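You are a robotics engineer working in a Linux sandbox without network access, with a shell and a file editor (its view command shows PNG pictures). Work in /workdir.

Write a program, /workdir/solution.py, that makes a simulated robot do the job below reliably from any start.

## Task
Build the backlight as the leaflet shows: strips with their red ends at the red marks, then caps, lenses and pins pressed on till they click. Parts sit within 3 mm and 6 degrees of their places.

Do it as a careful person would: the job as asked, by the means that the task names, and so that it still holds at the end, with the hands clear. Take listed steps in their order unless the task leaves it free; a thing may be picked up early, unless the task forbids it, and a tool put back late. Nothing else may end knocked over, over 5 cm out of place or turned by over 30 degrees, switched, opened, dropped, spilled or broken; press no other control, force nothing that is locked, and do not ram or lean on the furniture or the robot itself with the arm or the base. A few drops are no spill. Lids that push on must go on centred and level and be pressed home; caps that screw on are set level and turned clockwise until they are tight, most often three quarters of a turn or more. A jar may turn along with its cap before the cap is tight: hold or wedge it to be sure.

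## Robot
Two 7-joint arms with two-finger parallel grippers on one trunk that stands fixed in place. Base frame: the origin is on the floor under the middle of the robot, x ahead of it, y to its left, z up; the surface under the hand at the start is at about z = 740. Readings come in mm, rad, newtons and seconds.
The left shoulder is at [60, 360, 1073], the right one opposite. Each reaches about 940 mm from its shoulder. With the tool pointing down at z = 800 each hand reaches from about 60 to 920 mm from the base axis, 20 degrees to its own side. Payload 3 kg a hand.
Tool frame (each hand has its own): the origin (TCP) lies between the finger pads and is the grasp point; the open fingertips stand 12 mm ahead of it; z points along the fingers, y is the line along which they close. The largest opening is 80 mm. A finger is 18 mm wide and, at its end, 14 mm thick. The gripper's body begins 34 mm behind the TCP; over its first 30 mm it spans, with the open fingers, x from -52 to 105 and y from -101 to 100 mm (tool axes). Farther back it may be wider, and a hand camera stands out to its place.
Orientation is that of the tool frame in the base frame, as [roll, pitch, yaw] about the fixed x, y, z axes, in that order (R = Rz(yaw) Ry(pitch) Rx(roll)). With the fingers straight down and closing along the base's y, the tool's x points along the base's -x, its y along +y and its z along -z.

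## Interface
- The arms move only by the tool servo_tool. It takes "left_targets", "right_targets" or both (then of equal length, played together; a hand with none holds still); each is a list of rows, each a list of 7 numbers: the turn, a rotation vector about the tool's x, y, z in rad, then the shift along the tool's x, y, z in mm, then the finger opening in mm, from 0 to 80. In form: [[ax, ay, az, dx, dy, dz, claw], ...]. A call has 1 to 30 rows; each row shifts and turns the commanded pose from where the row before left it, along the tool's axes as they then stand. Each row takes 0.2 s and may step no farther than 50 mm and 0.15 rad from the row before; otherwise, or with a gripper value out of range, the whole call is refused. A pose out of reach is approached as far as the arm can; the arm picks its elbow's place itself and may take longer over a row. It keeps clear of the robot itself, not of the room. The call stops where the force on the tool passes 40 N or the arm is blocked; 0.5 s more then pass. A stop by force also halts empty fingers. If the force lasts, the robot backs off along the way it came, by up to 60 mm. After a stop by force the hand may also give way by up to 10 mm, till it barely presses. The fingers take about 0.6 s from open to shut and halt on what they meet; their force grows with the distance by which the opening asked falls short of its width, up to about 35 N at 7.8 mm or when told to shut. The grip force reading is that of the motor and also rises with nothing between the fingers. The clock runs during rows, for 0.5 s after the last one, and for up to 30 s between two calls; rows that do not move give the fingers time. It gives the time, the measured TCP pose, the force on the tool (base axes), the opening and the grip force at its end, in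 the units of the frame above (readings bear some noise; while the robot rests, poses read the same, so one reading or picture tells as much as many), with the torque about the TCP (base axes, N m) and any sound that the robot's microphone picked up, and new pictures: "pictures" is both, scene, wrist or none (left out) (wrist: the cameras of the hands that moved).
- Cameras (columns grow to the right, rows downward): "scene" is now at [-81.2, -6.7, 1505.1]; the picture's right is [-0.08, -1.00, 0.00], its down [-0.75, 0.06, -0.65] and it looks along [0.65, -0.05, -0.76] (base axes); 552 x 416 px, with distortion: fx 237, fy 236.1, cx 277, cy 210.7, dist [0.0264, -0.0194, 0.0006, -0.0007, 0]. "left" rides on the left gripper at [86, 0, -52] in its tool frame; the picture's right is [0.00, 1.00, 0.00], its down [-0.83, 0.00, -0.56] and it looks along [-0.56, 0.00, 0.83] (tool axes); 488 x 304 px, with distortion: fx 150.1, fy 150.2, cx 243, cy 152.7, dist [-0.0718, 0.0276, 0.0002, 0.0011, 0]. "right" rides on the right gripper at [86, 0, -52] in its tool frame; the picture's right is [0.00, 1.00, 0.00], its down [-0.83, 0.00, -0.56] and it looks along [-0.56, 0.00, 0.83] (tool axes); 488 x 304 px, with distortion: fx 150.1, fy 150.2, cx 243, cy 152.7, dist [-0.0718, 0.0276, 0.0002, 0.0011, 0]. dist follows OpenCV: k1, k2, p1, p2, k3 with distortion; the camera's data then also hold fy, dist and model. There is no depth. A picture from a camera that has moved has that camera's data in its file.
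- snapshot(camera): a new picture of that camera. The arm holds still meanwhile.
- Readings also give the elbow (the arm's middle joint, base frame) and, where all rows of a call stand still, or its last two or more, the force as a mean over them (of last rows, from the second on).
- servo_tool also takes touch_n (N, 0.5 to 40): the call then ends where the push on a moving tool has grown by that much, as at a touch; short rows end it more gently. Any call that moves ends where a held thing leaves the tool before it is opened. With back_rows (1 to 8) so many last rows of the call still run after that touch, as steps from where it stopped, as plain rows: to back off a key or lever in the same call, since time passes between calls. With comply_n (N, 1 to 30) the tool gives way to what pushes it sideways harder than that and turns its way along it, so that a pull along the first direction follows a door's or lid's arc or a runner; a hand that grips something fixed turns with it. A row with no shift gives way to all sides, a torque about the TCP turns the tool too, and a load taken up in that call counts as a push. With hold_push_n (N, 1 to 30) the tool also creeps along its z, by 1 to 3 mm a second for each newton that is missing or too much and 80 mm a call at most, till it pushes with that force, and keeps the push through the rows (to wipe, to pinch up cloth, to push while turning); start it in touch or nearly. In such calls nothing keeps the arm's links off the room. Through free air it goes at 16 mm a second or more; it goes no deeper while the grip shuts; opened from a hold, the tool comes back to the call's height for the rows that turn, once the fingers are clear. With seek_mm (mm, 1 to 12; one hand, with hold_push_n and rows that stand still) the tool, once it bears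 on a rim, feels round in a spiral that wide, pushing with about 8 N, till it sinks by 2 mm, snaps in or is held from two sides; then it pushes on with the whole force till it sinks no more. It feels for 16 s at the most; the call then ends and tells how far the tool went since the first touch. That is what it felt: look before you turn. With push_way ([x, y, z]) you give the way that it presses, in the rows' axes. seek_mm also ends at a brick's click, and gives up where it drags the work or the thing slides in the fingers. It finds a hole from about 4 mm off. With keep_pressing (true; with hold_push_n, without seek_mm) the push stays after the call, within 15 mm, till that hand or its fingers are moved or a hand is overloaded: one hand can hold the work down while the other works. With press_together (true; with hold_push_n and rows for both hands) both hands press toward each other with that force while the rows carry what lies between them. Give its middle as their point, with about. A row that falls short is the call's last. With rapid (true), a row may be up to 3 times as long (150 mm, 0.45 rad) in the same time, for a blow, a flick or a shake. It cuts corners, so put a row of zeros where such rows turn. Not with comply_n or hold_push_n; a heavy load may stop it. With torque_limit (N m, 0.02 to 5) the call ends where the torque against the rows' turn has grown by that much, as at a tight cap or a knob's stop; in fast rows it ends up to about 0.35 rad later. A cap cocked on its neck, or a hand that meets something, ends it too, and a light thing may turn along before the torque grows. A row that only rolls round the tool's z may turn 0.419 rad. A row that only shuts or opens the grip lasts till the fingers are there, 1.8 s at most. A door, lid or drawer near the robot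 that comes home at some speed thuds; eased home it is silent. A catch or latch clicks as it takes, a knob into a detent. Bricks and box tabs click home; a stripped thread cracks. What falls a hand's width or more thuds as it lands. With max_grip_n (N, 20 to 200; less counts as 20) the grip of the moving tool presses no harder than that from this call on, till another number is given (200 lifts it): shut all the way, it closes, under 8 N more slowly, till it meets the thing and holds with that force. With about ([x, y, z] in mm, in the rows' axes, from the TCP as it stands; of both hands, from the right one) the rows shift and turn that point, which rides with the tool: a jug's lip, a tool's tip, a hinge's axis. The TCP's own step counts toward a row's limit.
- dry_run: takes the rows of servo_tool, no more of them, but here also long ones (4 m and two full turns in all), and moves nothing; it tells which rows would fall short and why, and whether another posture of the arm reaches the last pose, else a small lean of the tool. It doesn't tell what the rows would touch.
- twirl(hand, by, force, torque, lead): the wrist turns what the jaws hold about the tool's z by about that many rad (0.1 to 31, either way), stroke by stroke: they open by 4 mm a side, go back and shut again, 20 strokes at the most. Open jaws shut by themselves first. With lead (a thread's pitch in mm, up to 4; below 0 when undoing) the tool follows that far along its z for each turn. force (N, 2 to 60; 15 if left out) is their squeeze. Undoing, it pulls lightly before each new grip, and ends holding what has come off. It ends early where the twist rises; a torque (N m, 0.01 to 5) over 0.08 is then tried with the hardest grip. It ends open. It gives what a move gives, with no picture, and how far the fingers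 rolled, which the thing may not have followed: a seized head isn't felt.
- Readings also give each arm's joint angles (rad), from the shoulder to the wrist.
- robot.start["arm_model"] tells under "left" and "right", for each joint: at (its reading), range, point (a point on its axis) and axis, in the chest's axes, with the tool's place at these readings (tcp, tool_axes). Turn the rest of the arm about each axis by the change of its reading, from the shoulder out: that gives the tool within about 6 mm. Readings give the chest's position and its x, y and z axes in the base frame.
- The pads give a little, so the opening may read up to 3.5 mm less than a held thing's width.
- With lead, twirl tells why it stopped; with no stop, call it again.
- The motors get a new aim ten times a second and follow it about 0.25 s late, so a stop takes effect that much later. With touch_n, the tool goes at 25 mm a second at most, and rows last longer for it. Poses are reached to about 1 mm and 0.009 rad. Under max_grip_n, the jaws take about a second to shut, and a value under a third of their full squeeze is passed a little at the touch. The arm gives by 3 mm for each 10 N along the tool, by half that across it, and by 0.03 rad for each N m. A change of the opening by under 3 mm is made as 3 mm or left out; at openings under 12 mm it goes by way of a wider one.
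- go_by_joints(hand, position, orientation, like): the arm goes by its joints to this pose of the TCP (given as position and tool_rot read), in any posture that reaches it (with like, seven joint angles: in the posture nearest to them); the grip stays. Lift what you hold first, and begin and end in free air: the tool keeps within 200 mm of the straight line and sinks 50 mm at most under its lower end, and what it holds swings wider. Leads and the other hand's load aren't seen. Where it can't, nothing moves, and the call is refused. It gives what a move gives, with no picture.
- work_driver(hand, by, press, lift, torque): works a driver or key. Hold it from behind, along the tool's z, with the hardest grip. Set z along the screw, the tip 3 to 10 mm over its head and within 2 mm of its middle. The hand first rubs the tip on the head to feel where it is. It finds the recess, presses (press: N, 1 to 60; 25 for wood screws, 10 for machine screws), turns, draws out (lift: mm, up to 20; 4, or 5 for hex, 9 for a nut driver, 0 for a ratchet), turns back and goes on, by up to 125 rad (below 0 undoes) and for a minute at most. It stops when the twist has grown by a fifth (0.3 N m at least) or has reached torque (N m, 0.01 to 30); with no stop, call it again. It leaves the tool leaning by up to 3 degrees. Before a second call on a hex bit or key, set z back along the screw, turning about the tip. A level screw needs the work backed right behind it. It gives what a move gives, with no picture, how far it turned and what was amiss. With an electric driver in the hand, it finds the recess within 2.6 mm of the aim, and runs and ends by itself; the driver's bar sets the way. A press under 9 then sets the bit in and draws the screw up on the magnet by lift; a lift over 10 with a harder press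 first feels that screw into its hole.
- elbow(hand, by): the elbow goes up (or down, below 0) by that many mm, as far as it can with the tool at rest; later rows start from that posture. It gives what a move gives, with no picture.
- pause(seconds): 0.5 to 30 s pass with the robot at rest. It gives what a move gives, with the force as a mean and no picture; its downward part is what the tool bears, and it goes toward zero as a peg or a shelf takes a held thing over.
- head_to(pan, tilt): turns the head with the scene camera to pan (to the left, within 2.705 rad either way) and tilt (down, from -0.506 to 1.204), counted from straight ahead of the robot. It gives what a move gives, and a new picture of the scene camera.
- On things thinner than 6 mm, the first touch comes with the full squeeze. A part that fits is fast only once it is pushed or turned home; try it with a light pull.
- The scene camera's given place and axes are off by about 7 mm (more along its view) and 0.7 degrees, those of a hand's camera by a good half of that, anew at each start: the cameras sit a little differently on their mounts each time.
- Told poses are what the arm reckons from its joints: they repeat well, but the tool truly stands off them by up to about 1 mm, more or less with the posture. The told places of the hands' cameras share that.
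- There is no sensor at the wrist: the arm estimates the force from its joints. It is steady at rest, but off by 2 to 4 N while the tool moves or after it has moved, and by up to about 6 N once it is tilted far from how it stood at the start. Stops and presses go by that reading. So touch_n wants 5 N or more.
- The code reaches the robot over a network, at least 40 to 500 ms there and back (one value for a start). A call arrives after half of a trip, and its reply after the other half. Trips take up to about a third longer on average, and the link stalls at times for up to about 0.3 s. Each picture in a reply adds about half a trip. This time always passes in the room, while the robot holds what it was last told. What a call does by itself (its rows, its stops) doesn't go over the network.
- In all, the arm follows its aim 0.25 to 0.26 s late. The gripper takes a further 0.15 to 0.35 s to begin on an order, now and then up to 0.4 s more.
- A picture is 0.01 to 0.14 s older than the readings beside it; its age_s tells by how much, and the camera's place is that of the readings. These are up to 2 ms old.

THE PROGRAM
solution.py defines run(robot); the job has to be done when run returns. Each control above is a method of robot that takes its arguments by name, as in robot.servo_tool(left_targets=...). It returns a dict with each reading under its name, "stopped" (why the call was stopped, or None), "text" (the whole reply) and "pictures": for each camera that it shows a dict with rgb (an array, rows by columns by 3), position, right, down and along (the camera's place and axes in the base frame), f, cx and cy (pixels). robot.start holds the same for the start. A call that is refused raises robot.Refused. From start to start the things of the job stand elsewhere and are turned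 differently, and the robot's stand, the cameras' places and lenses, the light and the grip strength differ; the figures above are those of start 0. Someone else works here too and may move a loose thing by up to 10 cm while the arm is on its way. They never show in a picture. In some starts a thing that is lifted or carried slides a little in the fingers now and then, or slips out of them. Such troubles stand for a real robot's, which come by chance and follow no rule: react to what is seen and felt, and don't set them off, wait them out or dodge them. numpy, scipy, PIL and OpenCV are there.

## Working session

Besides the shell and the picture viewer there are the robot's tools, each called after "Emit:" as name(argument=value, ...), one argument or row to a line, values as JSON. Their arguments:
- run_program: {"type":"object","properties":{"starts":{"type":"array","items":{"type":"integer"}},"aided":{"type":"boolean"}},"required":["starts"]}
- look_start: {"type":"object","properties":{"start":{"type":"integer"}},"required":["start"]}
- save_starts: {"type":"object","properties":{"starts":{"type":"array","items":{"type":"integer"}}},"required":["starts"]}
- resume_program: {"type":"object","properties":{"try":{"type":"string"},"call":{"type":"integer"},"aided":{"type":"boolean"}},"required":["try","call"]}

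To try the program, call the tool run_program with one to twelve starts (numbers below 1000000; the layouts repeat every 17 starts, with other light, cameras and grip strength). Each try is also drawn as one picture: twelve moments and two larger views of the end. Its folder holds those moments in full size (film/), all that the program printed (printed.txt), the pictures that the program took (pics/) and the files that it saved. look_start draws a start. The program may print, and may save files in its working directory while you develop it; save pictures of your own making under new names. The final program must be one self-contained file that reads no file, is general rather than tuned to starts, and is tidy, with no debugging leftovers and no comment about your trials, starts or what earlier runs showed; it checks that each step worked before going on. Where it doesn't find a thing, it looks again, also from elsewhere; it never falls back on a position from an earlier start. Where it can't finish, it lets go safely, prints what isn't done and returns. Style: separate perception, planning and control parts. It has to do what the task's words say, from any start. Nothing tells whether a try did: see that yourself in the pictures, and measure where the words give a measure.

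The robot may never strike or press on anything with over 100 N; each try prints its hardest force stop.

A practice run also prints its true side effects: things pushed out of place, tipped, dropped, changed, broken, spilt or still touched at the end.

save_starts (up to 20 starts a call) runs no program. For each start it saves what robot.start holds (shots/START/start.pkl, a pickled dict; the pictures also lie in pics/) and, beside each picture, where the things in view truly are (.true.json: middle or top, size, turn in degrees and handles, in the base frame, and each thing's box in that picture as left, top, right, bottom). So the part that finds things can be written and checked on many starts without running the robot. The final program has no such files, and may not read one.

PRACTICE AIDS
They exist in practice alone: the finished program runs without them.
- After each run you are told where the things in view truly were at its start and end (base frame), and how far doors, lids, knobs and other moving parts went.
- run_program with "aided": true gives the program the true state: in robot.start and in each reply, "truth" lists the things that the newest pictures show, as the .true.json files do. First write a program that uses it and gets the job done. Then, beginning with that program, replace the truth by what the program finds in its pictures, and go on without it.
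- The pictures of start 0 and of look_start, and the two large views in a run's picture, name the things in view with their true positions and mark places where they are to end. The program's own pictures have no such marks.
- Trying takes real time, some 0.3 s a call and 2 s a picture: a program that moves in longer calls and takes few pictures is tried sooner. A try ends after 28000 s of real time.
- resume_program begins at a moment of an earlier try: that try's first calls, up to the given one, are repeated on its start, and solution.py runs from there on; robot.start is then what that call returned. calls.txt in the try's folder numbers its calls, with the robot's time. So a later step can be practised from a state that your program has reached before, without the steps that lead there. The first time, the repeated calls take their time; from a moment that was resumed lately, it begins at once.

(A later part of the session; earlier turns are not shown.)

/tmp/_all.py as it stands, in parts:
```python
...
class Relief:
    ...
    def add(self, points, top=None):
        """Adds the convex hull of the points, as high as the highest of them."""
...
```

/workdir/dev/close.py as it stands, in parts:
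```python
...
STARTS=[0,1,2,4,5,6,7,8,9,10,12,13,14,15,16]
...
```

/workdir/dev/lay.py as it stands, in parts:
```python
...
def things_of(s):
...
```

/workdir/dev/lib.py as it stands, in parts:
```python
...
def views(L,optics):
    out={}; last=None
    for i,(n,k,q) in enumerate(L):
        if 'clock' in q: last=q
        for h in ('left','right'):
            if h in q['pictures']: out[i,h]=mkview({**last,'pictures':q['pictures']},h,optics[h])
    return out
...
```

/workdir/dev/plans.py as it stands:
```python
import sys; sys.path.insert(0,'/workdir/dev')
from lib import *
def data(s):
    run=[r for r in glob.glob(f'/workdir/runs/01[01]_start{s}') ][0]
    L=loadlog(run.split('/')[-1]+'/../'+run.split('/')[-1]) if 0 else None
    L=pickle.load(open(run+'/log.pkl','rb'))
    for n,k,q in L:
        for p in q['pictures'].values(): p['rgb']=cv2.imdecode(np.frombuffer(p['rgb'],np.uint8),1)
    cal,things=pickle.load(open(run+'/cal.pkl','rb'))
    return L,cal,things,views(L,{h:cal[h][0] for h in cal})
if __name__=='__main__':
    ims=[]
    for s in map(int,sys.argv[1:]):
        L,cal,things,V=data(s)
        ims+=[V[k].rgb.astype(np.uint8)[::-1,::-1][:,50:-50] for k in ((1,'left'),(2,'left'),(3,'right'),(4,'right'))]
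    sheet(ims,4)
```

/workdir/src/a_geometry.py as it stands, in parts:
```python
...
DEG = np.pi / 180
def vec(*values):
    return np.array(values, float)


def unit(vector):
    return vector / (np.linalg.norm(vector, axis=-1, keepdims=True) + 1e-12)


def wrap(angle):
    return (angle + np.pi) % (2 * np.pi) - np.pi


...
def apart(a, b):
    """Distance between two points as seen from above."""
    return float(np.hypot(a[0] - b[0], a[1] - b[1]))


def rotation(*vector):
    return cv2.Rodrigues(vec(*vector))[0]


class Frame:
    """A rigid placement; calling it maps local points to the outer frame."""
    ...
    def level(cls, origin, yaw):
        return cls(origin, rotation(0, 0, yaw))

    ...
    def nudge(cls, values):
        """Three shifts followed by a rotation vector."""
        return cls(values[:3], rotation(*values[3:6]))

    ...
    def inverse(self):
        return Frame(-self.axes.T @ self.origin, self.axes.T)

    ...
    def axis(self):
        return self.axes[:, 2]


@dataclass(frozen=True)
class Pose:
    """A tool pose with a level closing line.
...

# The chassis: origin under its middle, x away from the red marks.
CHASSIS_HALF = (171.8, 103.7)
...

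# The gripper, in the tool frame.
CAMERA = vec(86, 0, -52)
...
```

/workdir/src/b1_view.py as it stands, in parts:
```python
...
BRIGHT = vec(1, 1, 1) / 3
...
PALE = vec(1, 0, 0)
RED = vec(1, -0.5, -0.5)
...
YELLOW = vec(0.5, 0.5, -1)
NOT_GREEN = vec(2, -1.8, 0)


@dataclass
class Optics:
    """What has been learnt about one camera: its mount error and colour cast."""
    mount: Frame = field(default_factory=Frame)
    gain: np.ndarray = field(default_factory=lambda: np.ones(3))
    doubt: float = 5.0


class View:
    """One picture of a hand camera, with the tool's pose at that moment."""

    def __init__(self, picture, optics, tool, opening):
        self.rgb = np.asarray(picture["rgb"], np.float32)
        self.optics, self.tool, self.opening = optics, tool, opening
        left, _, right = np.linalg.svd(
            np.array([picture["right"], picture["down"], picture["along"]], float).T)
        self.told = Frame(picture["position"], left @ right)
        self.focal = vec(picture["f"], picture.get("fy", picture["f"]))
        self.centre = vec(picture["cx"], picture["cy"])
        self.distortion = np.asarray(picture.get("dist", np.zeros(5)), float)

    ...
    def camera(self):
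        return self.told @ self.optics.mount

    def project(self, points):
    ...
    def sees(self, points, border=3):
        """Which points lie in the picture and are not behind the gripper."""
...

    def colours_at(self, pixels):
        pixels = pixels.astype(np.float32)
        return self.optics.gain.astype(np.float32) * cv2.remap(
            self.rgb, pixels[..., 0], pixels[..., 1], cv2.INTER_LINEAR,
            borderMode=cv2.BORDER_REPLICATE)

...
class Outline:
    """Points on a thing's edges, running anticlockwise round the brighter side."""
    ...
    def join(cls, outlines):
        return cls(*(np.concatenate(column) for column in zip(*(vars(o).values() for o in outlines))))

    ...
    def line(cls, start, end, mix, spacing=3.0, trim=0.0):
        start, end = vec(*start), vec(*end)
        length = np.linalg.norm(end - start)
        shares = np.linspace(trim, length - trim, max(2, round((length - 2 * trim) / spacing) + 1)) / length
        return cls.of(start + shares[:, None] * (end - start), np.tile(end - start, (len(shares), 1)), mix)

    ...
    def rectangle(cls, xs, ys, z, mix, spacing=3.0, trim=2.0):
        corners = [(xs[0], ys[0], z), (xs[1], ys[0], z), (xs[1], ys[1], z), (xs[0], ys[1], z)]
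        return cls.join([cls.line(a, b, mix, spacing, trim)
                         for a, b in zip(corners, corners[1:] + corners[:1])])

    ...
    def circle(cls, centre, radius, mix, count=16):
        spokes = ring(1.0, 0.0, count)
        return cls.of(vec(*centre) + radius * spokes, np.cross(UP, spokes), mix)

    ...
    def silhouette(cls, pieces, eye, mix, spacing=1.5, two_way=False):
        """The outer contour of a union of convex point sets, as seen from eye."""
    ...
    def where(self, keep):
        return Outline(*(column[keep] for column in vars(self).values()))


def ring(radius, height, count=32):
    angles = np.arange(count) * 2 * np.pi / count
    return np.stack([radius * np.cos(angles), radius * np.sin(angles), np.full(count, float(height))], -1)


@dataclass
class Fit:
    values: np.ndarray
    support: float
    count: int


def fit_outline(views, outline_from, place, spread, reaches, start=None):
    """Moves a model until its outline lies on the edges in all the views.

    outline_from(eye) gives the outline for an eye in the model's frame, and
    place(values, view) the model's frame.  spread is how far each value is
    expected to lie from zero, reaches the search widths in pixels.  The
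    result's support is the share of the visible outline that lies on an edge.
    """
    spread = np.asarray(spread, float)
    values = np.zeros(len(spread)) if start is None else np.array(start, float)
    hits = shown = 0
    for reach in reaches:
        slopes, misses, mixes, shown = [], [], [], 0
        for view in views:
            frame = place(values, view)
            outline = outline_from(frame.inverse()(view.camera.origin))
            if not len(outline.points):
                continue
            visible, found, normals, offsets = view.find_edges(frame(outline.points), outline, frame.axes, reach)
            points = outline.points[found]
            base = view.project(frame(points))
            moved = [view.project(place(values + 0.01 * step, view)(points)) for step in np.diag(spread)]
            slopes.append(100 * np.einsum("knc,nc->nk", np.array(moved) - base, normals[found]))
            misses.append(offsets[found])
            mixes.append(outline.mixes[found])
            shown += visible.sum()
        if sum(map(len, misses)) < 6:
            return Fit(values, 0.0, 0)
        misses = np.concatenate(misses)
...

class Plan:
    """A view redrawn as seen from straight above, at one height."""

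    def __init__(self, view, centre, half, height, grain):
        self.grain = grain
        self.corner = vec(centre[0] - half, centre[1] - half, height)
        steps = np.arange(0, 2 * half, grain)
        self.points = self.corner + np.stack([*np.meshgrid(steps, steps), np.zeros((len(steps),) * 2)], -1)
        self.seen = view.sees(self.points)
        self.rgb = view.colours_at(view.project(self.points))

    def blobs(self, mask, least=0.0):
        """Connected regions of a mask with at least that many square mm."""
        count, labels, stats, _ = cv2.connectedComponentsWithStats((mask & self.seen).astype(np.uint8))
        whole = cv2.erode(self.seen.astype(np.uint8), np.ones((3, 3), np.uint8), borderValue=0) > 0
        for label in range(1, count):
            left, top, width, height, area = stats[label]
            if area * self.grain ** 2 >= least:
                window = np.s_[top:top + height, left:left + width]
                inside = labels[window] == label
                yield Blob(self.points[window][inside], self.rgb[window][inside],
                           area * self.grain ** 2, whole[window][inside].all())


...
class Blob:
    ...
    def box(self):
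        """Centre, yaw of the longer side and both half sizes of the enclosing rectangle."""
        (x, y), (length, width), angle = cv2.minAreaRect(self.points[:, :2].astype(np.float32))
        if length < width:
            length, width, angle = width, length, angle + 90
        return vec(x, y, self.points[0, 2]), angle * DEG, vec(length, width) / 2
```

View /workdir/v/a.png

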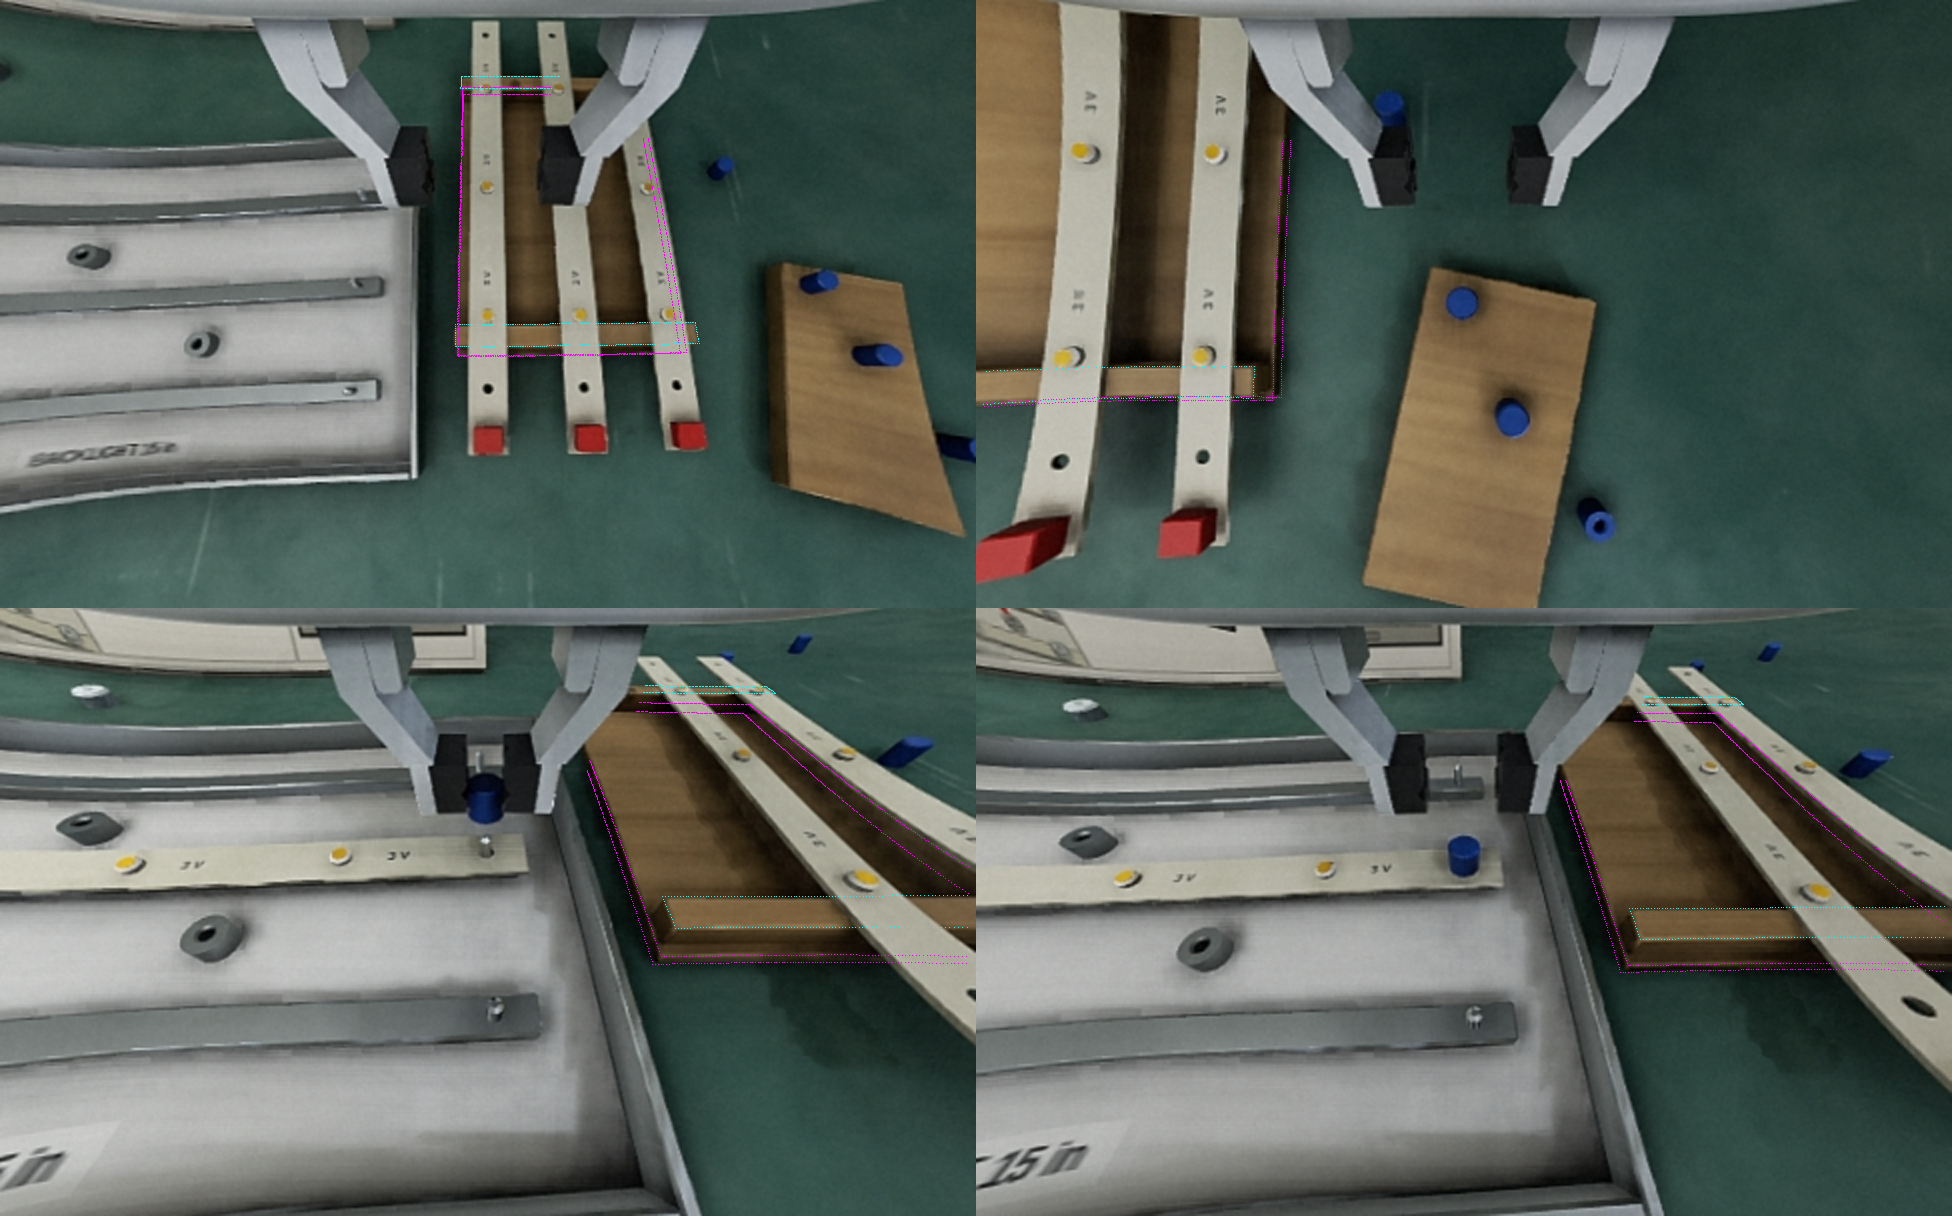

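```bash
cd /workdir; python3 - <<'E'
import re
p='src/a_geometry.py'; s=open(p).read()
a=s.index('# The chassis: origin'); b=s.index('# The gripper, in the tool frame.')
s=s[:a]+'''def ring(radius, height, count=32):
    angles = np.arange(count) * 2 * np.pi / count
    return np.stack([radius * np.cos(angles), radius * np.sin(angles), np.full(count, float(height))], -1)


def grid(xs, ys, z=0.0):
    """Points in rows of equal y."""
    return np.stack([*np.meshgrid(xs, ys), np.full((len(ys), len(xs)), float(z))], -1)


def block(xs, ys, top, bottom=0.0):
    """The corners of a box."""
    return np.array(list(itertools.product(xs, ys, (bottom, top))), float)


def slab(half, top, bottom=0.0):
    return block((-half[0], half[0]), (-half[1], half[1]), top, bottom)


# =============================================================================
# Drawings of the things
# =============================================================================

NOMINAL_TABLE = 740.0

# The chassis: origin under its middle, x away from the red marks.
CHASSIS_HALF = (171.8, 103.7)
WALL_HEIGHT = 19.3
WALL_THICKNESS = 3.0
FLOOR_HEIGHT = 5.5
RIB_ROWS = (-60.0, 0.0, 60.0)
RIB_HALF_WIDTH = 6.5
RIB_HEIGHT = 10.3
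STUD_HEIGHT = 21.0
MARK_SPAN = (-165.2, -152.0)
MARK_HALF_WIDTH = 10.75
SOCKETS = ((-40.0, 30.0), (40.0, -30.0))
SOCKET_RADIUS = 7.75
SOCKET_BORE = 2.7
SOCKET_HEIGHT = 11.0
LAID_STRIP_HEIGHT = 13.0

# A strip: origin in the middle of its upper face, x away from the red end.
STRIP_HALF = (150.0, 10.0)
STRIP_THICKNESS = 2.0
STRIP_HOLES = (-118.0, 135.0)
HOLE_RADIUS = 2.3
DIODES = (-80.0, 0.0, 80.0)
DIODE_RADIUS = 2.5
DIODE_HEIGHT = 3.0
PLUG_SPAN = (-148.0, -136.0)
PLUG_HALF_WIDTH = 7.0
PLUG_HEIGHT = 6.7
PLUG = vec(sum(PLUG_SPAN) / 2, 0, PLUG_HEIGHT)

# What the parts are supplied on: origin under the middle, x along the longer side.
TRAY_HEIGHT = 12.0
HOLDER_HALF = (90.0, 62.5)
HOLDER_HOLES = ((-69.0, -25.0), (-69.0, 25.0), (69.0, -25.0), (69.0, 25.0))
HOLDER_BORE = 3.0
BOARD_HALF = (65.0, 35.0)
RACK_HALF = (100.0, 67.5)
RACK_PLATE = 5.0
RACK_HEIGHT = 18.0
RACK_BAR = (84.0, 96.0)

# The leaflet: origin in the middle of its lower edge, x toward its back.
LEAFLET_HALF_WIDTH = 210.0
LEAFLET_HEIGHT = 265.0
LEAFLET_RAKE = 110.0
LEAFLET_DEPTH = 195.0

# Each thing as convex pieces.
CHASSIS_PIECES = (
    [slab(CHASSIS_HALF, FLOOR_HEIGHT)]
    + [block((x * CHASSIS_HALF[0], x * (CHASSIS_HALF[0] - WALL_THICKNESS)), (-CHASSIS_HALF[1], CHASSIS_HALF[1]),
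             WALL_HEIGHT + 1) for x in (-1, 1)]
    + [block((-CHASSIS_HALF[0], CHASSIS_HALF[0]), (y * CHASSIS_HALF[1], y * (CHASSIS_HALF[1] - WALL_THICKNESS)),
             WALL_HEIGHT + 1) for y in (-1, 1)]
    + [slab((STRIP_HALF[0], RIB_HALF_WIDTH), LAID_STRIP_HEIGHT - STRIP_THICKNESS) + (0, y, 0) for y in RIB_ROWS]
    + [ring(HOLE_RADIUS, STUD_HEIGHT, 8) + (x, y, 0) for x in STRIP_HOLES for y in RIB_ROWS]
    + [ring(SOCKET_RADIUS, SOCKET_HEIGHT, 12) + (x, y, 0) for x, y in SOCKETS])
STRIP_PIECES = (
    [block((x, x + 30), (-STRIP_HALF[1], STRIP_HALF[1]), 0, -STRIP_THICKNESS)
     for x in np.arange(-STRIP_HALF[0], STRIP_HALF[0], 30)]
    + [block(PLUG_SPAN, (-PLUG_HALF_WIDTH, PLUG_HALF_WIDTH), PLUG_HEIGHT)]
    + [ring(DIODE_RADIUS + 1, DIODE_HEIGHT, 8) + (x, 0, 0) for x in DIODES])
PIECES = {
    "chassis": CHASSIS_PIECES,
    "holder": [slab(HOLDER_HALF, TRAY_HEIGHT)],
    "board": [slab(BOARD_HALF, TRAY_HEIGHT)],
    "rack": [slab(RACK_HALF, RACK_PLATE)] + [block(x * vec(*RACK_BAR), (-RACK_HALF[1], RACK_HALF[1]), RACK_HEIGHT)
                                             for x in (-1, 1)],
    "leaflet": [block((share * LEAFLET_RAKE, LEAFLET_DEPTH), (-LEAFLET_HALF_WIDTH, LEAFLET_HALF_WIDTH),
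                      (share + 0.05) * LEAFLET_HEIGHT) for share in np.arange(0, 1, 0.05)],
}


@dataclass(frozen=True)
class Kind:
    """A small part, round about its z, with the origin in the middle of its drum.

    profile runs from the middle of the underside round to the middle of the
    top; each corner has its radius, its height and how light the face before it is.
    """
    name: str
    radius: float
    half_height: float
    profile: tuple
    colour: tuple
    brightness: tuple

    @property
    def pieces(self):
        corners = [ring(radius, height, 12) for radius, height, _ in self.profile]
        return [np.vstack(pair) for pair in zip(corners, corners[1:])]


CAP = Kind("cap", 6.0, 5.5,
           ((0, 2.5, 0), (2.6, 2.5, 0.1), (2.6, -5.5, 0.25), (6, -5.5, 1), (6, 4.7, 1), (5.3, 5.5, 1), (0, 5.5, 1)),
           (0.2, 0.42, 1.0), (80, 220))
LENS = Kind("lens", 9.0, 4.1,
            ((0, -1, 0), (4.3, -1, 0.62), (4.3, -4.1, 0.9), (8.9, -4.1, 1), (8.9, 2.5, 1), (7.7, 4.1, 1),
             (2.3, 4.1, 1), (0, 4.1, 0.7)),
            (0.94, 0.99, 1.0), (130, 270))
PIN = Kind("pin", 6.5, 4.0,
           ((0, -10.5, 0), (1.5, -10.5, 1), (2.5, -9.3, 1), (2.5, -4, 0.85), (6.5, -4, 1), (6.5, 4, 1), (3.5, 4, 1),
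            (1, 16.7, 1), (0, 16.7, 1)),
           (1.0, 0.99, 0.86), (130, 270))


def posed(centre, yaw, tilt):
    """A part's frame whose axis has fallen from upright by tilt, toward yaw."""
    return Frame(centre, rotation(0, 0, yaw) @ rotation(0, tilt, 0))


@dataclass(eq=False)
class Part:
    kind: Kind
    centre: np.ndarray
    yaw: float = 0.0
    tilt: float = 0.0

    @property
    def frame(self):
        return posed(self.centre, self.yaw, self.tilt)

    @property
    def upright(self):
        return self.tilt < 12 * DEG

    @property
    def inverted(self):
        return self.tilt > 168 * DEG

    @property
    def clearance(self):
        """How far the centre lies above the lowest edge of the drum."""
        return self.kind.radius * np.sin(self.tilt) + self.kind.half_height * abs(np.cos(self.tilt))


'''+s[b:]
open(p,'w').write(s)

p='src/b1_view.py'; s=open(p).read()
a=s.index('def ring(radius'); b=s.index('@dataclass\nclass Fit')
s=s[:a]+s[b:]
a=s.index('class Plan:')
s=s[:a].rstrip()+'\n'
s=s.replace('''NOT_GREEN = vec(2, -1.8, 0)
''','''NOT_GREEN = vec(2, -1.8, 0)

TABLE_COLOUR = vec(70, 105, 97)


def colour_test(reds, blues, greens=(0, 999)):
    """A test for colours whose red and blue, as shares of green, and whose green lie in those ranges."""
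    def test(rgb):
        red, green, blue = np.moveaxis(rgb + 2, -1, 0)
        return ((reds[0] * green < red) & (red < reds[1] * green) & (blues[0] * green < blue)
                & (blue < blues[1] * green) & (greens[0] < green) & (green < greens[1]))
    return test


is_table = colour_test((0.5, 0.79), (0.8, 1.06), (35, 170))
is_neutral = colour_test((0.82, 1.12), (0.8, 1.15), (62, 999))
is_pale = colour_test((0.82, 1.12), (0.78, 1.15), (125, 999))
is_black = colour_test((0.8, 1.3), (0.9, 1.4), (0, 66))
is_wood = colour_test((1.08, 1.7), (0.35, 0.86))
is_blue = colour_test((0, 1.0), (1.35, 99), (20, 999))
is_red = colour_test((1.9, 99), (0.6, 2.0), (15, 999))
is_yellow = colour_test((1.02, 1.6), (0, 0.7), (70, 999))
''')
s=s.replace('''    def colours_at(self, pixels):''','''    def ray(self, pixel):
        flat = cv2.undistortPoints(((vec(*pixel) - self.centre) / self.focal)[None, None], np.eye(3), self.distortion)
        return unit(self.camera.axes @ vec(*flat[0, 0], 1))

    def at_height(self, ray, height):
        eye = self.camera.origin
        return eye + ray * (height - eye[2]) / min(ray[2], -0.01)

    def blobs(self, test):
        """The ray to, the extent in rad and the pixels of each region that passes a colour test."""
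        mask = test(self.rgb * self.optics.gain).astype(np.uint8)
        count, _, stats, centres = cv2.connectedComponentsWithStats(mask)
        return [(self.ray(centres[k]), max(stats[k, 2:4]) / self.focal[0], stats[k, 4]) for k in range(1, count)]

    def colours_at(self, pixels):''')
open(p,'w').write(s)
E
cat > src/b2_chassis.py <<'E'


# =============================================================================
# Perception: the large things
# =============================================================================

class Overview:
    """Several views merged into one plan of the workplace, at one height."""

    GRAIN = 4.0

    def __init__(self, views, height):
        self.points = grid(np.arange(200, 1100, self.GRAIN), np.arange(-800, 801, self.GRAIN), height)
        self.colours = [view.colours_at(view.project(self.points)) for view in views]
        self.weights = [view.sees(self.points) * unit(view.camera.origin - self.points)[..., 2] ** 4
                        for view in views]

    def votes(self, test):
        """From 1 where all views pass a colour test to -1 where none does; 0 where none sees."""
        return (sum(weight * np.where(test(colours), 1, -1) for colours, weight in zip(self.colours, self.weights))
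                / (sum(self.weights) + 0.01))

    def covered_by(self, frame, half, margin=0.0):
        return (abs(frame.inverse()(self.points)[..., :2]) < vec(*half) + margin).all(-1)

    def best_match(self, votes, pattern, size, yaws):
        """Where a pattern agrees best with the votes: the score, 2 at most, and its x, y and yaw.

        pattern(x, y) gives the regions that should and that should not have votes.
        """
        steps = np.arange(-(size // self.GRAIN), size // self.GRAIN + 1) * self.GRAIN
        best = (-np.inf,)
        for yaw in yaws:
            x, y, _ = np.moveaxis(grid(steps, steps) @ rotation(0, 0, yaw), -1, 0)
            inside, around = pattern(x, y)
            scores = cv2.filter2D(votes, -1, inside / inside.sum() - around / around.sum(),
                                  borderType=cv2.BORDER_CONSTANT)
            cell = np.unravel_index(scores.argmax(), scores.shape)
            best = max(best, (scores[cell], *self.points[cell][:2], yaw))
        return best

    def find_box(self, votes, half, table, least):
        def pattern(x, y):
            beyond = np.maximum(abs(x) - half[0], abs(y) - half[1])
            return (beyond < -2) & (beyond > -30), (beyond > 3) & (beyond < 14)

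        score, x, y, yaw = self.best_match(votes, pattern, np.hypot(*half) + 20, np.arange(0, 180, 3) * DEG)
        return Frame.level((x, y, table), yaw) if score > least else None


def slid(frame):
    """Placement for fit_outline: a frame that slides, rises and turns about its z."""
    return lambda values, _view=None: frame @ Frame.level(values[:3], values[3])


def fit_level(views, outline_from, frame, spread, reaches):
    fit = fit_outline(views, outline_from, slid(frame), spread, reaches)
    return slid(frame)(fit.values), fit


def balance_colours(views, table):
    """A first white balance, from the colour that fills most of the workplace."""
    points = grid(np.arange(350, 800, 10), np.arange(-600, 601, 10), table)
    colours = np.concatenate([view.colours(points) for view in views]) + 1
    greener = colours[colours[:, 0] < np.percentile(colours[:, 0] / colours[:, 1], 50) * colours[:, 1]]
    views[0].optics.gain = views[0].optics.gain * TABLE_COLOUR / np.median(greener, axis=0)


def top_edges(half, height, mix):
    """Outline of a box's top, for fit_outline."""
    outline = Outline.rectangle((-half[0], half[0]), (-half[1], half[1]), height, mix, spacing=8, trim=6)
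    return lambda _eye: outline


def box_contour(half, height, mix):
    return lambda eye: Outline.silhouette([slab(half, height)], eye, mix, spacing=3)


rim_outline = top_edges(CHASSIS_HALF, WALL_HEIGHT, NOT_GREEN)
holder_outline = box_contour(HOLDER_HALF, TRAY_HEIGHT, NOT_GREEN + DARK)


def over_the_wall(outline, eye):
    """Leaves out what the chassis' own walls hide."""
    shares = (WALL_HEIGHT - outline.points[:, 2:]) / (eye[2] - outline.points[:, 2:])
    crossing = outline.points + shares * (eye - outline.points)
    return outline.where((abs(crossing[:, :2]) < vec(*CHASSIS_HALF) - WALL_THICKNESS - 2).all(1))


def socket_outline(eye, x=0.0, y=0.0):
    body = np.vstack([ring(SOCKET_RADIUS, FLOOR_HEIGHT), ring(SOCKET_RADIUS, SOCKET_HEIGHT)]) + vec(x, y, 0)
    return Outline.join([Outline.silhouette([body], eye, DARK, spacing=2),
                         Outline.circle((x, y, SOCKET_HEIGHT), SOCKET_BORE, DARK, 12)])


def chassis_outline(eye, bare_rows=RIB_ROWS):
    """The red marks, the sockets and the far edges of the ribs that are still bare."""
    pieces = [socket_outline(eye, x, y) for x, y in SOCKETS]
    for y in RIB_ROWS:
        mark = Outline.rectangle(MARK_SPAN, (y - MARK_HALF_WIDTH, y + MARK_HALF_WIDTH), FLOOR_HEIGHT, RED)
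        lid = RIB_HEIGHT if y in bare_rows else LAID_STRIP_HEIGHT + PLUG_HEIGHT
        hidden_from = -STRIP_HALF[0] - 1 - max(0.0, eye[0] + STRIP_HALF[0]) * (lid - FLOOR_HEIGHT) / (eye[2] - lid)
        pieces.append(mark.where(mark.points[:, 0] < hidden_from))
    for y in bare_rows:
        for side in (-1, 1):
            edge = y + side * RIB_HALF_WIDTH
            if side * (edge - eye[1]) > 0:
                pieces.append(Outline.line((side * 110, edge, RIB_HEIGHT), (-side * 110, edge, RIB_HEIGHT),
                                           DARK, spacing=12))
    return over_the_wall(Outline.join(pieces), eye)


def find_chassis(views, table):
    """Searches the whole table for the chassis; returns its frame, or None."""
    overview = Overview(views, table + WALL_HEIGHT)
    frame = overview.find_box(overview.votes(is_neutral), CHASSIS_HALF, table, 1.0)
    if frame is None:
        return None
    frame, _ = fit_level(views, rim_outline, frame, (10, 10, 0.01, 0.05), (6, 4, 3))
    marks = grid(np.arange(MARK_SPAN[0] - 4, MARK_SPAN[1] + 9, 2), np.add.outer(RIB_ROWS, (-6, 0, 6)).ravel(),
                 FLOOR_HEIGHT)
    ends = [frame, frame @ Frame.level((0, 0, 0), np.pi)]
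    redness = [sum((view.colours(end(marks)) @ RED > 30).sum() for view in views) for end in ends]
    return ends[int(np.argmax(redness))] if max(redness) > 2 * min(redness) + 5 else None


def find_furniture(views, table):
    """Finds the chassis, the leaflet and what the parts are supplied on; returns their frames by name."""
    found = {"chassis": find_chassis(views, table)}
    low, trays = Overview(views, table), Overview(views, table + TRAY_HEIGHT)
    elsewhere = ~trays.covered_by(found["chassis"], CHASSIS_HALF, 4) if found["chassis"] else 1
    green, wood = trays.votes(is_table), trays.votes(is_wood)

    def lower_edge(x, y):
        along = abs(y) < LEAFLET_HALF_WIDTH
        beside = (abs(abs(y) - LEAFLET_HALF_WIDTH - 25) < 15) & (abs(x - 8) < 8)
        return along & (x > 3) & (x < 45), (along & (x < -4) & (x > -20)) | beside

    score, x, y, yaw = low.best_match(-low.votes(is_table) * elsewhere * (low.points[..., 0] > 700), lower_edge,
                                      LEAFLET_HALF_WIDTH + 50, np.arange(-44, 45, 2) * DEG)
    if score > 1.2:
        found["leaflet"] = Frame.level((x, y, table), yaw)
        elsewhere = elsewhere & ~trays.covered_by(found["leaflet"] @ Frame((200, 0, 0)), (200, LEAFLET_HALF_WIDTH), 20)
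    found["holder"] = trays.find_box(np.maximum(trays.votes(is_black), -green - 1) * elsewhere, HOLDER_HALF, table, 1.0)
    found["rack"] = trays.find_box((wood - green) / 2 * elsewhere, RACK_HALF, table, 0.8)
    if found["rack"]:
        wood = np.where(trays.covered_by(found["rack"], RACK_HALF, 6), -1, wood)
    found["board"] = trays.find_box(wood * elsewhere, BOARD_HALF, table, 1.2)
    for name, outline_from in (("holder", holder_outline), ("board", top_edges(BOARD_HALF, TRAY_HEIGHT, PALE)),
                               ("rack", top_edges(RACK_HALF, RACK_PLATE, NOT_GREEN))):
        if found[name]:
            found[name], _ = fit_level(views, outline_from, found[name], (4, 4, 0.01, 0.04), (3, 2, 2))
    return {name: frame for name, frame in found.items() if frame}


def calibrate(views, chassis):
    """Learns a camera's mount error and colour cast from its views of the bare chassis.

    Returns the chassis' frame as that arm sees it, or None if the views don't agree.
    """
    optics = views[0].optics

    def place(values, view):
        return (view.camera @ Frame.nudge(values[4:]).inverse() @ view.told.inverse()
                @ slid(chassis)(values))

    spread = (8, 8, 0.05, 0.03, 5, 5, 5, 0.01, 0.01, 0.01)
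    rough = fit_outline(views, rim_outline, place, spread, (14, 10, 6, 4, 3))
    fine = fit_outline(views, chassis_outline, place, spread, (4, 3, 2, 2, 2), rough.values)
    if fine.support < 0.6:
        return None
    optics.mount, optics.doubt = Frame.nudge(fine.values[4:]), 1.0
    chassis = slid(chassis)(fine.values)
    floor = chassis(grid(range(-120, 121, 10), (-36, -24, 24, 36), FLOOR_HEIGHT))
    white = np.concatenate([view.colours(floor) for view in views])
    white = white[((white / optics.gain).max(1) < 250) & (white.min(1) > 120)]
    if len(white):
        optics.gain = optics.gain / np.median(white / white[:, 1:2], axis=0)
    return chassis


def strip_outline(_eye=None):
    x, y = STRIP_HALF
    return Outline.join(
        [Outline.line((-side * 130, -side * y, 0), (side * 130, -side * y, 0), BRIGHT, 8) for side in (1, -1)]
        + [Outline.circle((x, 0, 0), HOLE_RADIUS, DARK, 8) for x in STRIP_HOLES]
        + [Outline.circle((x, 0, DIODE_HEIGHT), DIODE_RADIUS, YELLOW, 12) for x in DIODES]
        + [Outline.rectangle(PLUG_SPAN, (-PLUG_HALF_WIDTH, PLUG_HALF_WIDTH), PLUG_HEIGHT, RED, 4)])


def fit_strip(views, frame, spread=(6, 6, 6, 0.02, 0.03, 0.03), reaches=(5, 3, 2, 2)):
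    """Refines a strip's frame; returns None if no strip is there."""
    fit = fit_outline(views, strip_outline, lambda values, _view: frame @ Frame.nudge(values), spread, reaches)
    frame = frame @ Frame.nudge(fit.values)
    diodes = np.concatenate([view.colours(frame([(x, 0, DIODE_HEIGHT) for x in DIODES])) for view in views])
    return frame if fit.support > 0.5 and len(diodes) and np.median(diodes @ YELLOW) > 30 else None


def find_strips(views, table, hidden):
    """Finds strips by their red plugs, leaving out places for which hidden(view, point) holds."""
    yaws = np.arange(0, 360, 1.5) * DEG
    band = grid(np.arange(15, 290, 10), (-16, 0, 16), -PLUG_HEIGHT)
    fan = np.stack([band @ rotation(0, 0, yaw).T for yaw in yaws])
    plugs = [(view, ray) for view in views for ray, extent, pixels in view.blobs(is_red)
             if pixels > 5 and ray[2] < -0.5]
    strips = []
    for view, ray in sorted(plugs, key=lambda plug: plug[1][2]):
        guesses = [view.at_height(ray, table + height + PLUG_HEIGHT) for height in (2, 11, 20)]
        if hidden(view, guesses[1]) or any(apart(guess, strip(PLUG)) < 14 for guess in guesses for strip in strips):
            continue
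        scores = np.zeros((len(guesses), len(yaws)))
        for other, (index, guess) in itertools.product(views, enumerate(guesses)):
            points = (guess + fan).reshape(-1, band.shape[1], 3)
            colours = other.colours_at(other.project(points)).reshape(fan.shape)
            seen = other.sees(points).reshape(fan.shape[:-1]).all(1)
            contrast = abs(colours[:, ::2] - colours[:, 1:2]).sum(-1).min(1)
            scores[index] += (seen * is_pale(colours[:, 1]) * np.minimum(contrast, 100)).sum(1)
        index, turn = np.unravel_index(scores.argmax(), scores.shape)
        strip = fit_strip(views, Frame.level(guesses[index], yaws[turn]) @ Frame(-PLUG))
        if strip and all(apart(strip.origin, other.origin) > 12 for other in strips):
            strips.append(strip)
    return strips
E
cat > dev/t2.py <<'E'
import sys; sys.path.insert(0,'/workdir/dev')
from plans import *
from lay import things_of
from close import STARTS
import pickle,os
NAMES={'chassis':'backlight chassis','holder':'lens holder','board':'cap board','rack':'strip rest','leaflet':'leaflet'}
def prepared(s):
    L,cal,things,V=data(s); f=f'/tmp/prep{s}.pkl'
    O={h:Optics() for h in cal}; V=views(L,O)
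    sv={'left':[V[1,'left'],V[2,'left']],'right':[V[3,'right'],V[4,'right']]}
    cv={h:[v for k,v in V.items() if k[1]==h and k[0]>4][:5] for h in O}
    return O,V,sv,cv
if __name__=='__main__':
  for s in map(int,sys.argv[1:]) if sys.argv[1:] else STARTS:
    O,V,sv,cv=prepared(s); T=things_of(s); t0=time.time()
    for h in O: balance_colours(sv[h],740)
    g0={h:O[h].gain.copy() for h in O}
    S=sv['left']+sv['right']+[cv['left'][0]]
    ch=find_chassis(S,740)
    if ch is None: print(s,'NO CHASSIS'); continue
    tc=[t for t in T if 'chassis' in t['name']][0]; out=[]
    for h in O:
        r=calibrate(sv[h]+cv[h],ch); out.append(r and (r.origin-[*tc['centre'][:2],740]).round(1)); out.append((O[h].gain/g0[h]).round(2))
    pickle.dump(O,open(f'/tmp/opt{s}.pkl','wb'))
    t1=time.time(); F=find_furniture(S,740); t2=time.time()
    print(s,*out,round(t1-t0,1),round(t2-t1,1))
    o=[]
    for n,full in NAMES.items():
        t=[t for t in T if t['name']==full]
        if n not in F: o.append(f'{n} MISSING'); continue
        if not t: o.append(f'{n} ?{F[n].origin[:2].round()}'); continue
        t=t[0]; f=F[n]; c=f((96.5,0,0)) if n=='leaflet' else f.origin
        o.append(f"{n} {(c-t['centre'])[:2].round()} {((f.yaw/DEG-t['yaw']+45)%90-45):.0f}")
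    print('    ',*o)
    hid=lambda v,p: 'leaflet' in F and F['leaflet'].inverse()(p)[0]>0 and abs(F['leaflet'].inverse()(p)[1])<300
    st=find_strips(S,740,hid); o=[]
    for f in st:
        t=min([t for t in T if 'strip' in t['name'].split()[-1]],key=lambda t:apart(t['centre'],f.origin))
        o.append(f"{(f.origin-[*t['centre'][:2],760]).round(1)} {wrap(f.yaw-t['yaw']*DEG)/DEG:.1f} t{np.arccos(f.axis[2])/DEG:.1f}")
    print('    strips',len(st),*o,round(time.time()-t2,1))
E
python3 dev/t2.py
```

```text
0 [0.3 0.6 0. ] [0.98 1.   0.99] [-0.2  0.3 -0. ] [1. 1. 1.] 0.9 2.1
     chassis [0. 0.] -0 holder [1. 1.] 0 board [ 1. -1.] 0 rack [1. 1.] -0 leaflet [ 1. -0.] -2
    strips 3 [ 0.6 -0.3  0.3] 0.0 t0.5 [ 0.5 -0.1  0.1] 0.0 t0.7 [ 0.4  0.1 -0. ] 0.1 t1.1 1.7
1 [ 0.3  0.9 -0. ] [0.97 1.   0.99] [ 0.1  0.  -0. ] [0.98 1.   1.01] 0.9 2.0
     chassis [-0.  1.] 0 holder [0. 2.] -0 board [-0.  0.] -0 rack [1. 1.] -0 leaflet [-5. 78.] -1
    strips 3 [-0.1  0.1 -0.3] -0.1 t0.3 [-0.2  0.3 -0.7] -0.1 t0.5 [-0.1  0.5 -0.7] -0.1 t0.7 1.5
2 [-0.8  0.6 -0. ] [0.99 1.   1.  ] [ 0.  -0.3 -0. ] [0.99 1.   1.02] 0.8 2.0
     chassis [-0.  0.] 0 holder [-1. -0.] -0 board MISSING rack [ -7. -61.] -3 leaflet [-1.  2.] 1
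    strips 3 [-0.1 -0.9  0.4] -0.1 t0.8 [-0.  -0.8  0.2] -0.0 t0.2 [-0.1 -0.7  0.1] -0.1 t0.3 1.2
4 [-0.2  1.9 -0. ] [1.   1.   0.98] [ 0.2  0.8 -0. ] [0.99 1.   1.02] 0.8 2.0
     chassis [0. 1.] 1 holder [-0.  1.] 0 board [ 1. -0.] 0 rack [ 5. -0.] -0 leaflet [-4. 45.] -2
    strips 2 [ 0.1 -0.9  0.3] -0.3 t0.5 [ 0.8 -0.9  0.1] -0.3 t0.5 1.7
5 [ 1.  -0.1 -0. ] [1.   1.   0.99] [ 0.2 -1.1 -0. ] [0.96 1.   1.01] 0.9 2.0
     chassis [ 1. -1.] -0 holder [2. 1.] -0 board [-0. -1.] -0 rack [3. 0.] -0 leaflet [5. 3.] -1
    strips 1 [-0.5 -1.5  0.6] -0.3 t0.3 1.9
6 [-0.6  0.9 -0. ] [0.99 1.   0.98] [-0.5 -0.  -0. ] [0.98 1.   1.02] 0.8 2.0
     chassis [-0.  0.] 0 holder [-0.  1.] 0 board [-0. -0.] -0 rack [-0.  1.] -0 leaflet [ 5. 17.] -1
    strips 3 [-0.1 -0.4 -0.1] -0.5 t0.2 [-0.6 -0.4 -0.1] -0.5 t0.4 [-0.  -0.2 -0.3] -0.5 t0.1 1.8
7 [-0.2  1.3 -0. ] [0.99 1.   0.97] [ 0.1 -0.2 -0. ] [1.01 1.   1.  ] 0.8 1.9
     chassis [0. 0.] 0 holder [0. 1.] -0 board MISSING rack [-42. -63.] -3 leaflet ?[852. -32.]
    strips 3 [-0.2 -0.2  0.4] -0.2 t0.4 [-0.1 -0.1  0.4] -0.2 t0.3 [-0.1 -0.1  0.4] -0.3 t0.5 2.1
8 [ 0.4 -0.2 -0. ] [0.99 1.   0.99] [-0.7  0.7 -0. ] [0.99 1.   1.  ] 0.8 1.9
     chassis [0. 0.] 0 holder [0. 0.] 0 board [0. 0.] 0 rack [-1.  0.] -0 leaflet [-2. -3.] -2
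    strips 3 [0.5 0.4 0.6] -0.2 t0.6 [0.2 0.3 0.6] -0.2 t0.4 [0.  0.  0.8] -0.2 t0.1 1.9
9 [-0.5  0.9 -0. ] [1.   1.   0.98] [-0.1  0.2 -0. ] [1. 1. 1.] 0.8 2.1
     chassis [-0.  0.] 0 holder ?[677. 220.] board ?[ 733. -430.] rack [-2.  0.] -0 leaflet [2. 7.] -1
    strips 3 [-0.6 -0.8 -0.2] -0.2 t0.7 [-0.9 -0.8 -0.2] -0.2 t0.3 [-0.4 -0.8 -0.2] -0.2 t0.3 1.7
10 [-0.8  1.  -0. ] [1. 1. 1.] [-0.9 -0.2 -0. ] [0.99 1.   1.01] 0.8 2.1
     chassis [-1.  1.] 0 holder [-0.  1.] -0 board [-2. -1.] 0 rack [-0.  0.] -1 leaflet [-1. -1.] 0
    strips 3 [-0.5  0.  -0.3] -0.5 t0.5 [-1.4  0.3 -0.3] -0.4 t0.2 [-1.2  0.2 -0.1] -0.5 t0.2 2.0
12 [-0.2 -0.5 -0. ] [1.   1.   0.98] [-0.7 -0.4 -0. ] [0.99 1.   0.99] 0.8 2.0
     chassis [-0. -1.] -0 holder [ 1. -0.] 0 board [-1. -1.] -0 rack [2. 1.] -0 leaflet [ 6. 37.] 1
    strips 3 [-0.1 -0.6 -0.1] 0.0 t0.1 [ 0.  -0.2  0.3] -0.0 t0.2 [-0.  -0.7  0.3] 0.0 t0.4 1.9
13 [ 1. -0. -0.] [0.98 1.   0.98] [ 0.3 -0.8 -0. ] [1.02 1.   1.01] 0.9 2.1
     chassis [ 1. -0.] 0 holder [ 1. -0.] 0 board [-0. -1.] -0 rack [0. 1.] -1 leaflet [ 2. 16.] -1
    strips 1 [ 0.2 -0.7  0.5] -0.5 t0.4 2.0
14 [ 0.7  0.9 -0. ] [0.99 1.   1.  ] [ 0.1 -0.2 -0. ] [0.99 1.   1.01] 0.9 2.1
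     chassis [0. 1.] -0 holder [1. 2.] 0 board [-0. -0.] -0 rack [1. 2.] -0 leaflet [-0.  8.] 0
    strips 3 [ 0.6  0.4 -0.6] -0.3 t0.8 [-0.2  0.6 -0.6] -0.2 t0.9 [-0.   0.7 -0.5] -0.3 t0.7 2.2
15 [-1.  -0.4 -0. ] [0.99 1.   0.98] [-0.3 -0.2 -0. ] [1.01 1.   0.99] 0.8 2.0
     chassis [-1. -0.] 0 holder [-0.  0.] 0 board [-0. -0.] -0 rack [1. 1.] -0 leaflet [-2. -3.] -1
    strips 1 [ 0.2 -0.4  0.6] -0.1 t1.0 2.0
16 [-0.1 -0.3 -0. ] [0.99 1.   1.  ] [ 0.3 -1.1 -0. ] [0.99 1.   1.02] 0.8 2.1
     chassis [ 0. -1.] -0 holder [ 0. -0.] 0 board MISSING rack [-31. -64.] 4 leaflet [-3. -4.] 0
    strips 3 [ 0.2 -1.3 -0.4] -0.2 t1.8 [ 0.3 -1.2 -0.3] -0.1 t1.3 [ 0.2 -1.1 -0.3] -0.1 t0.7 1.3
```

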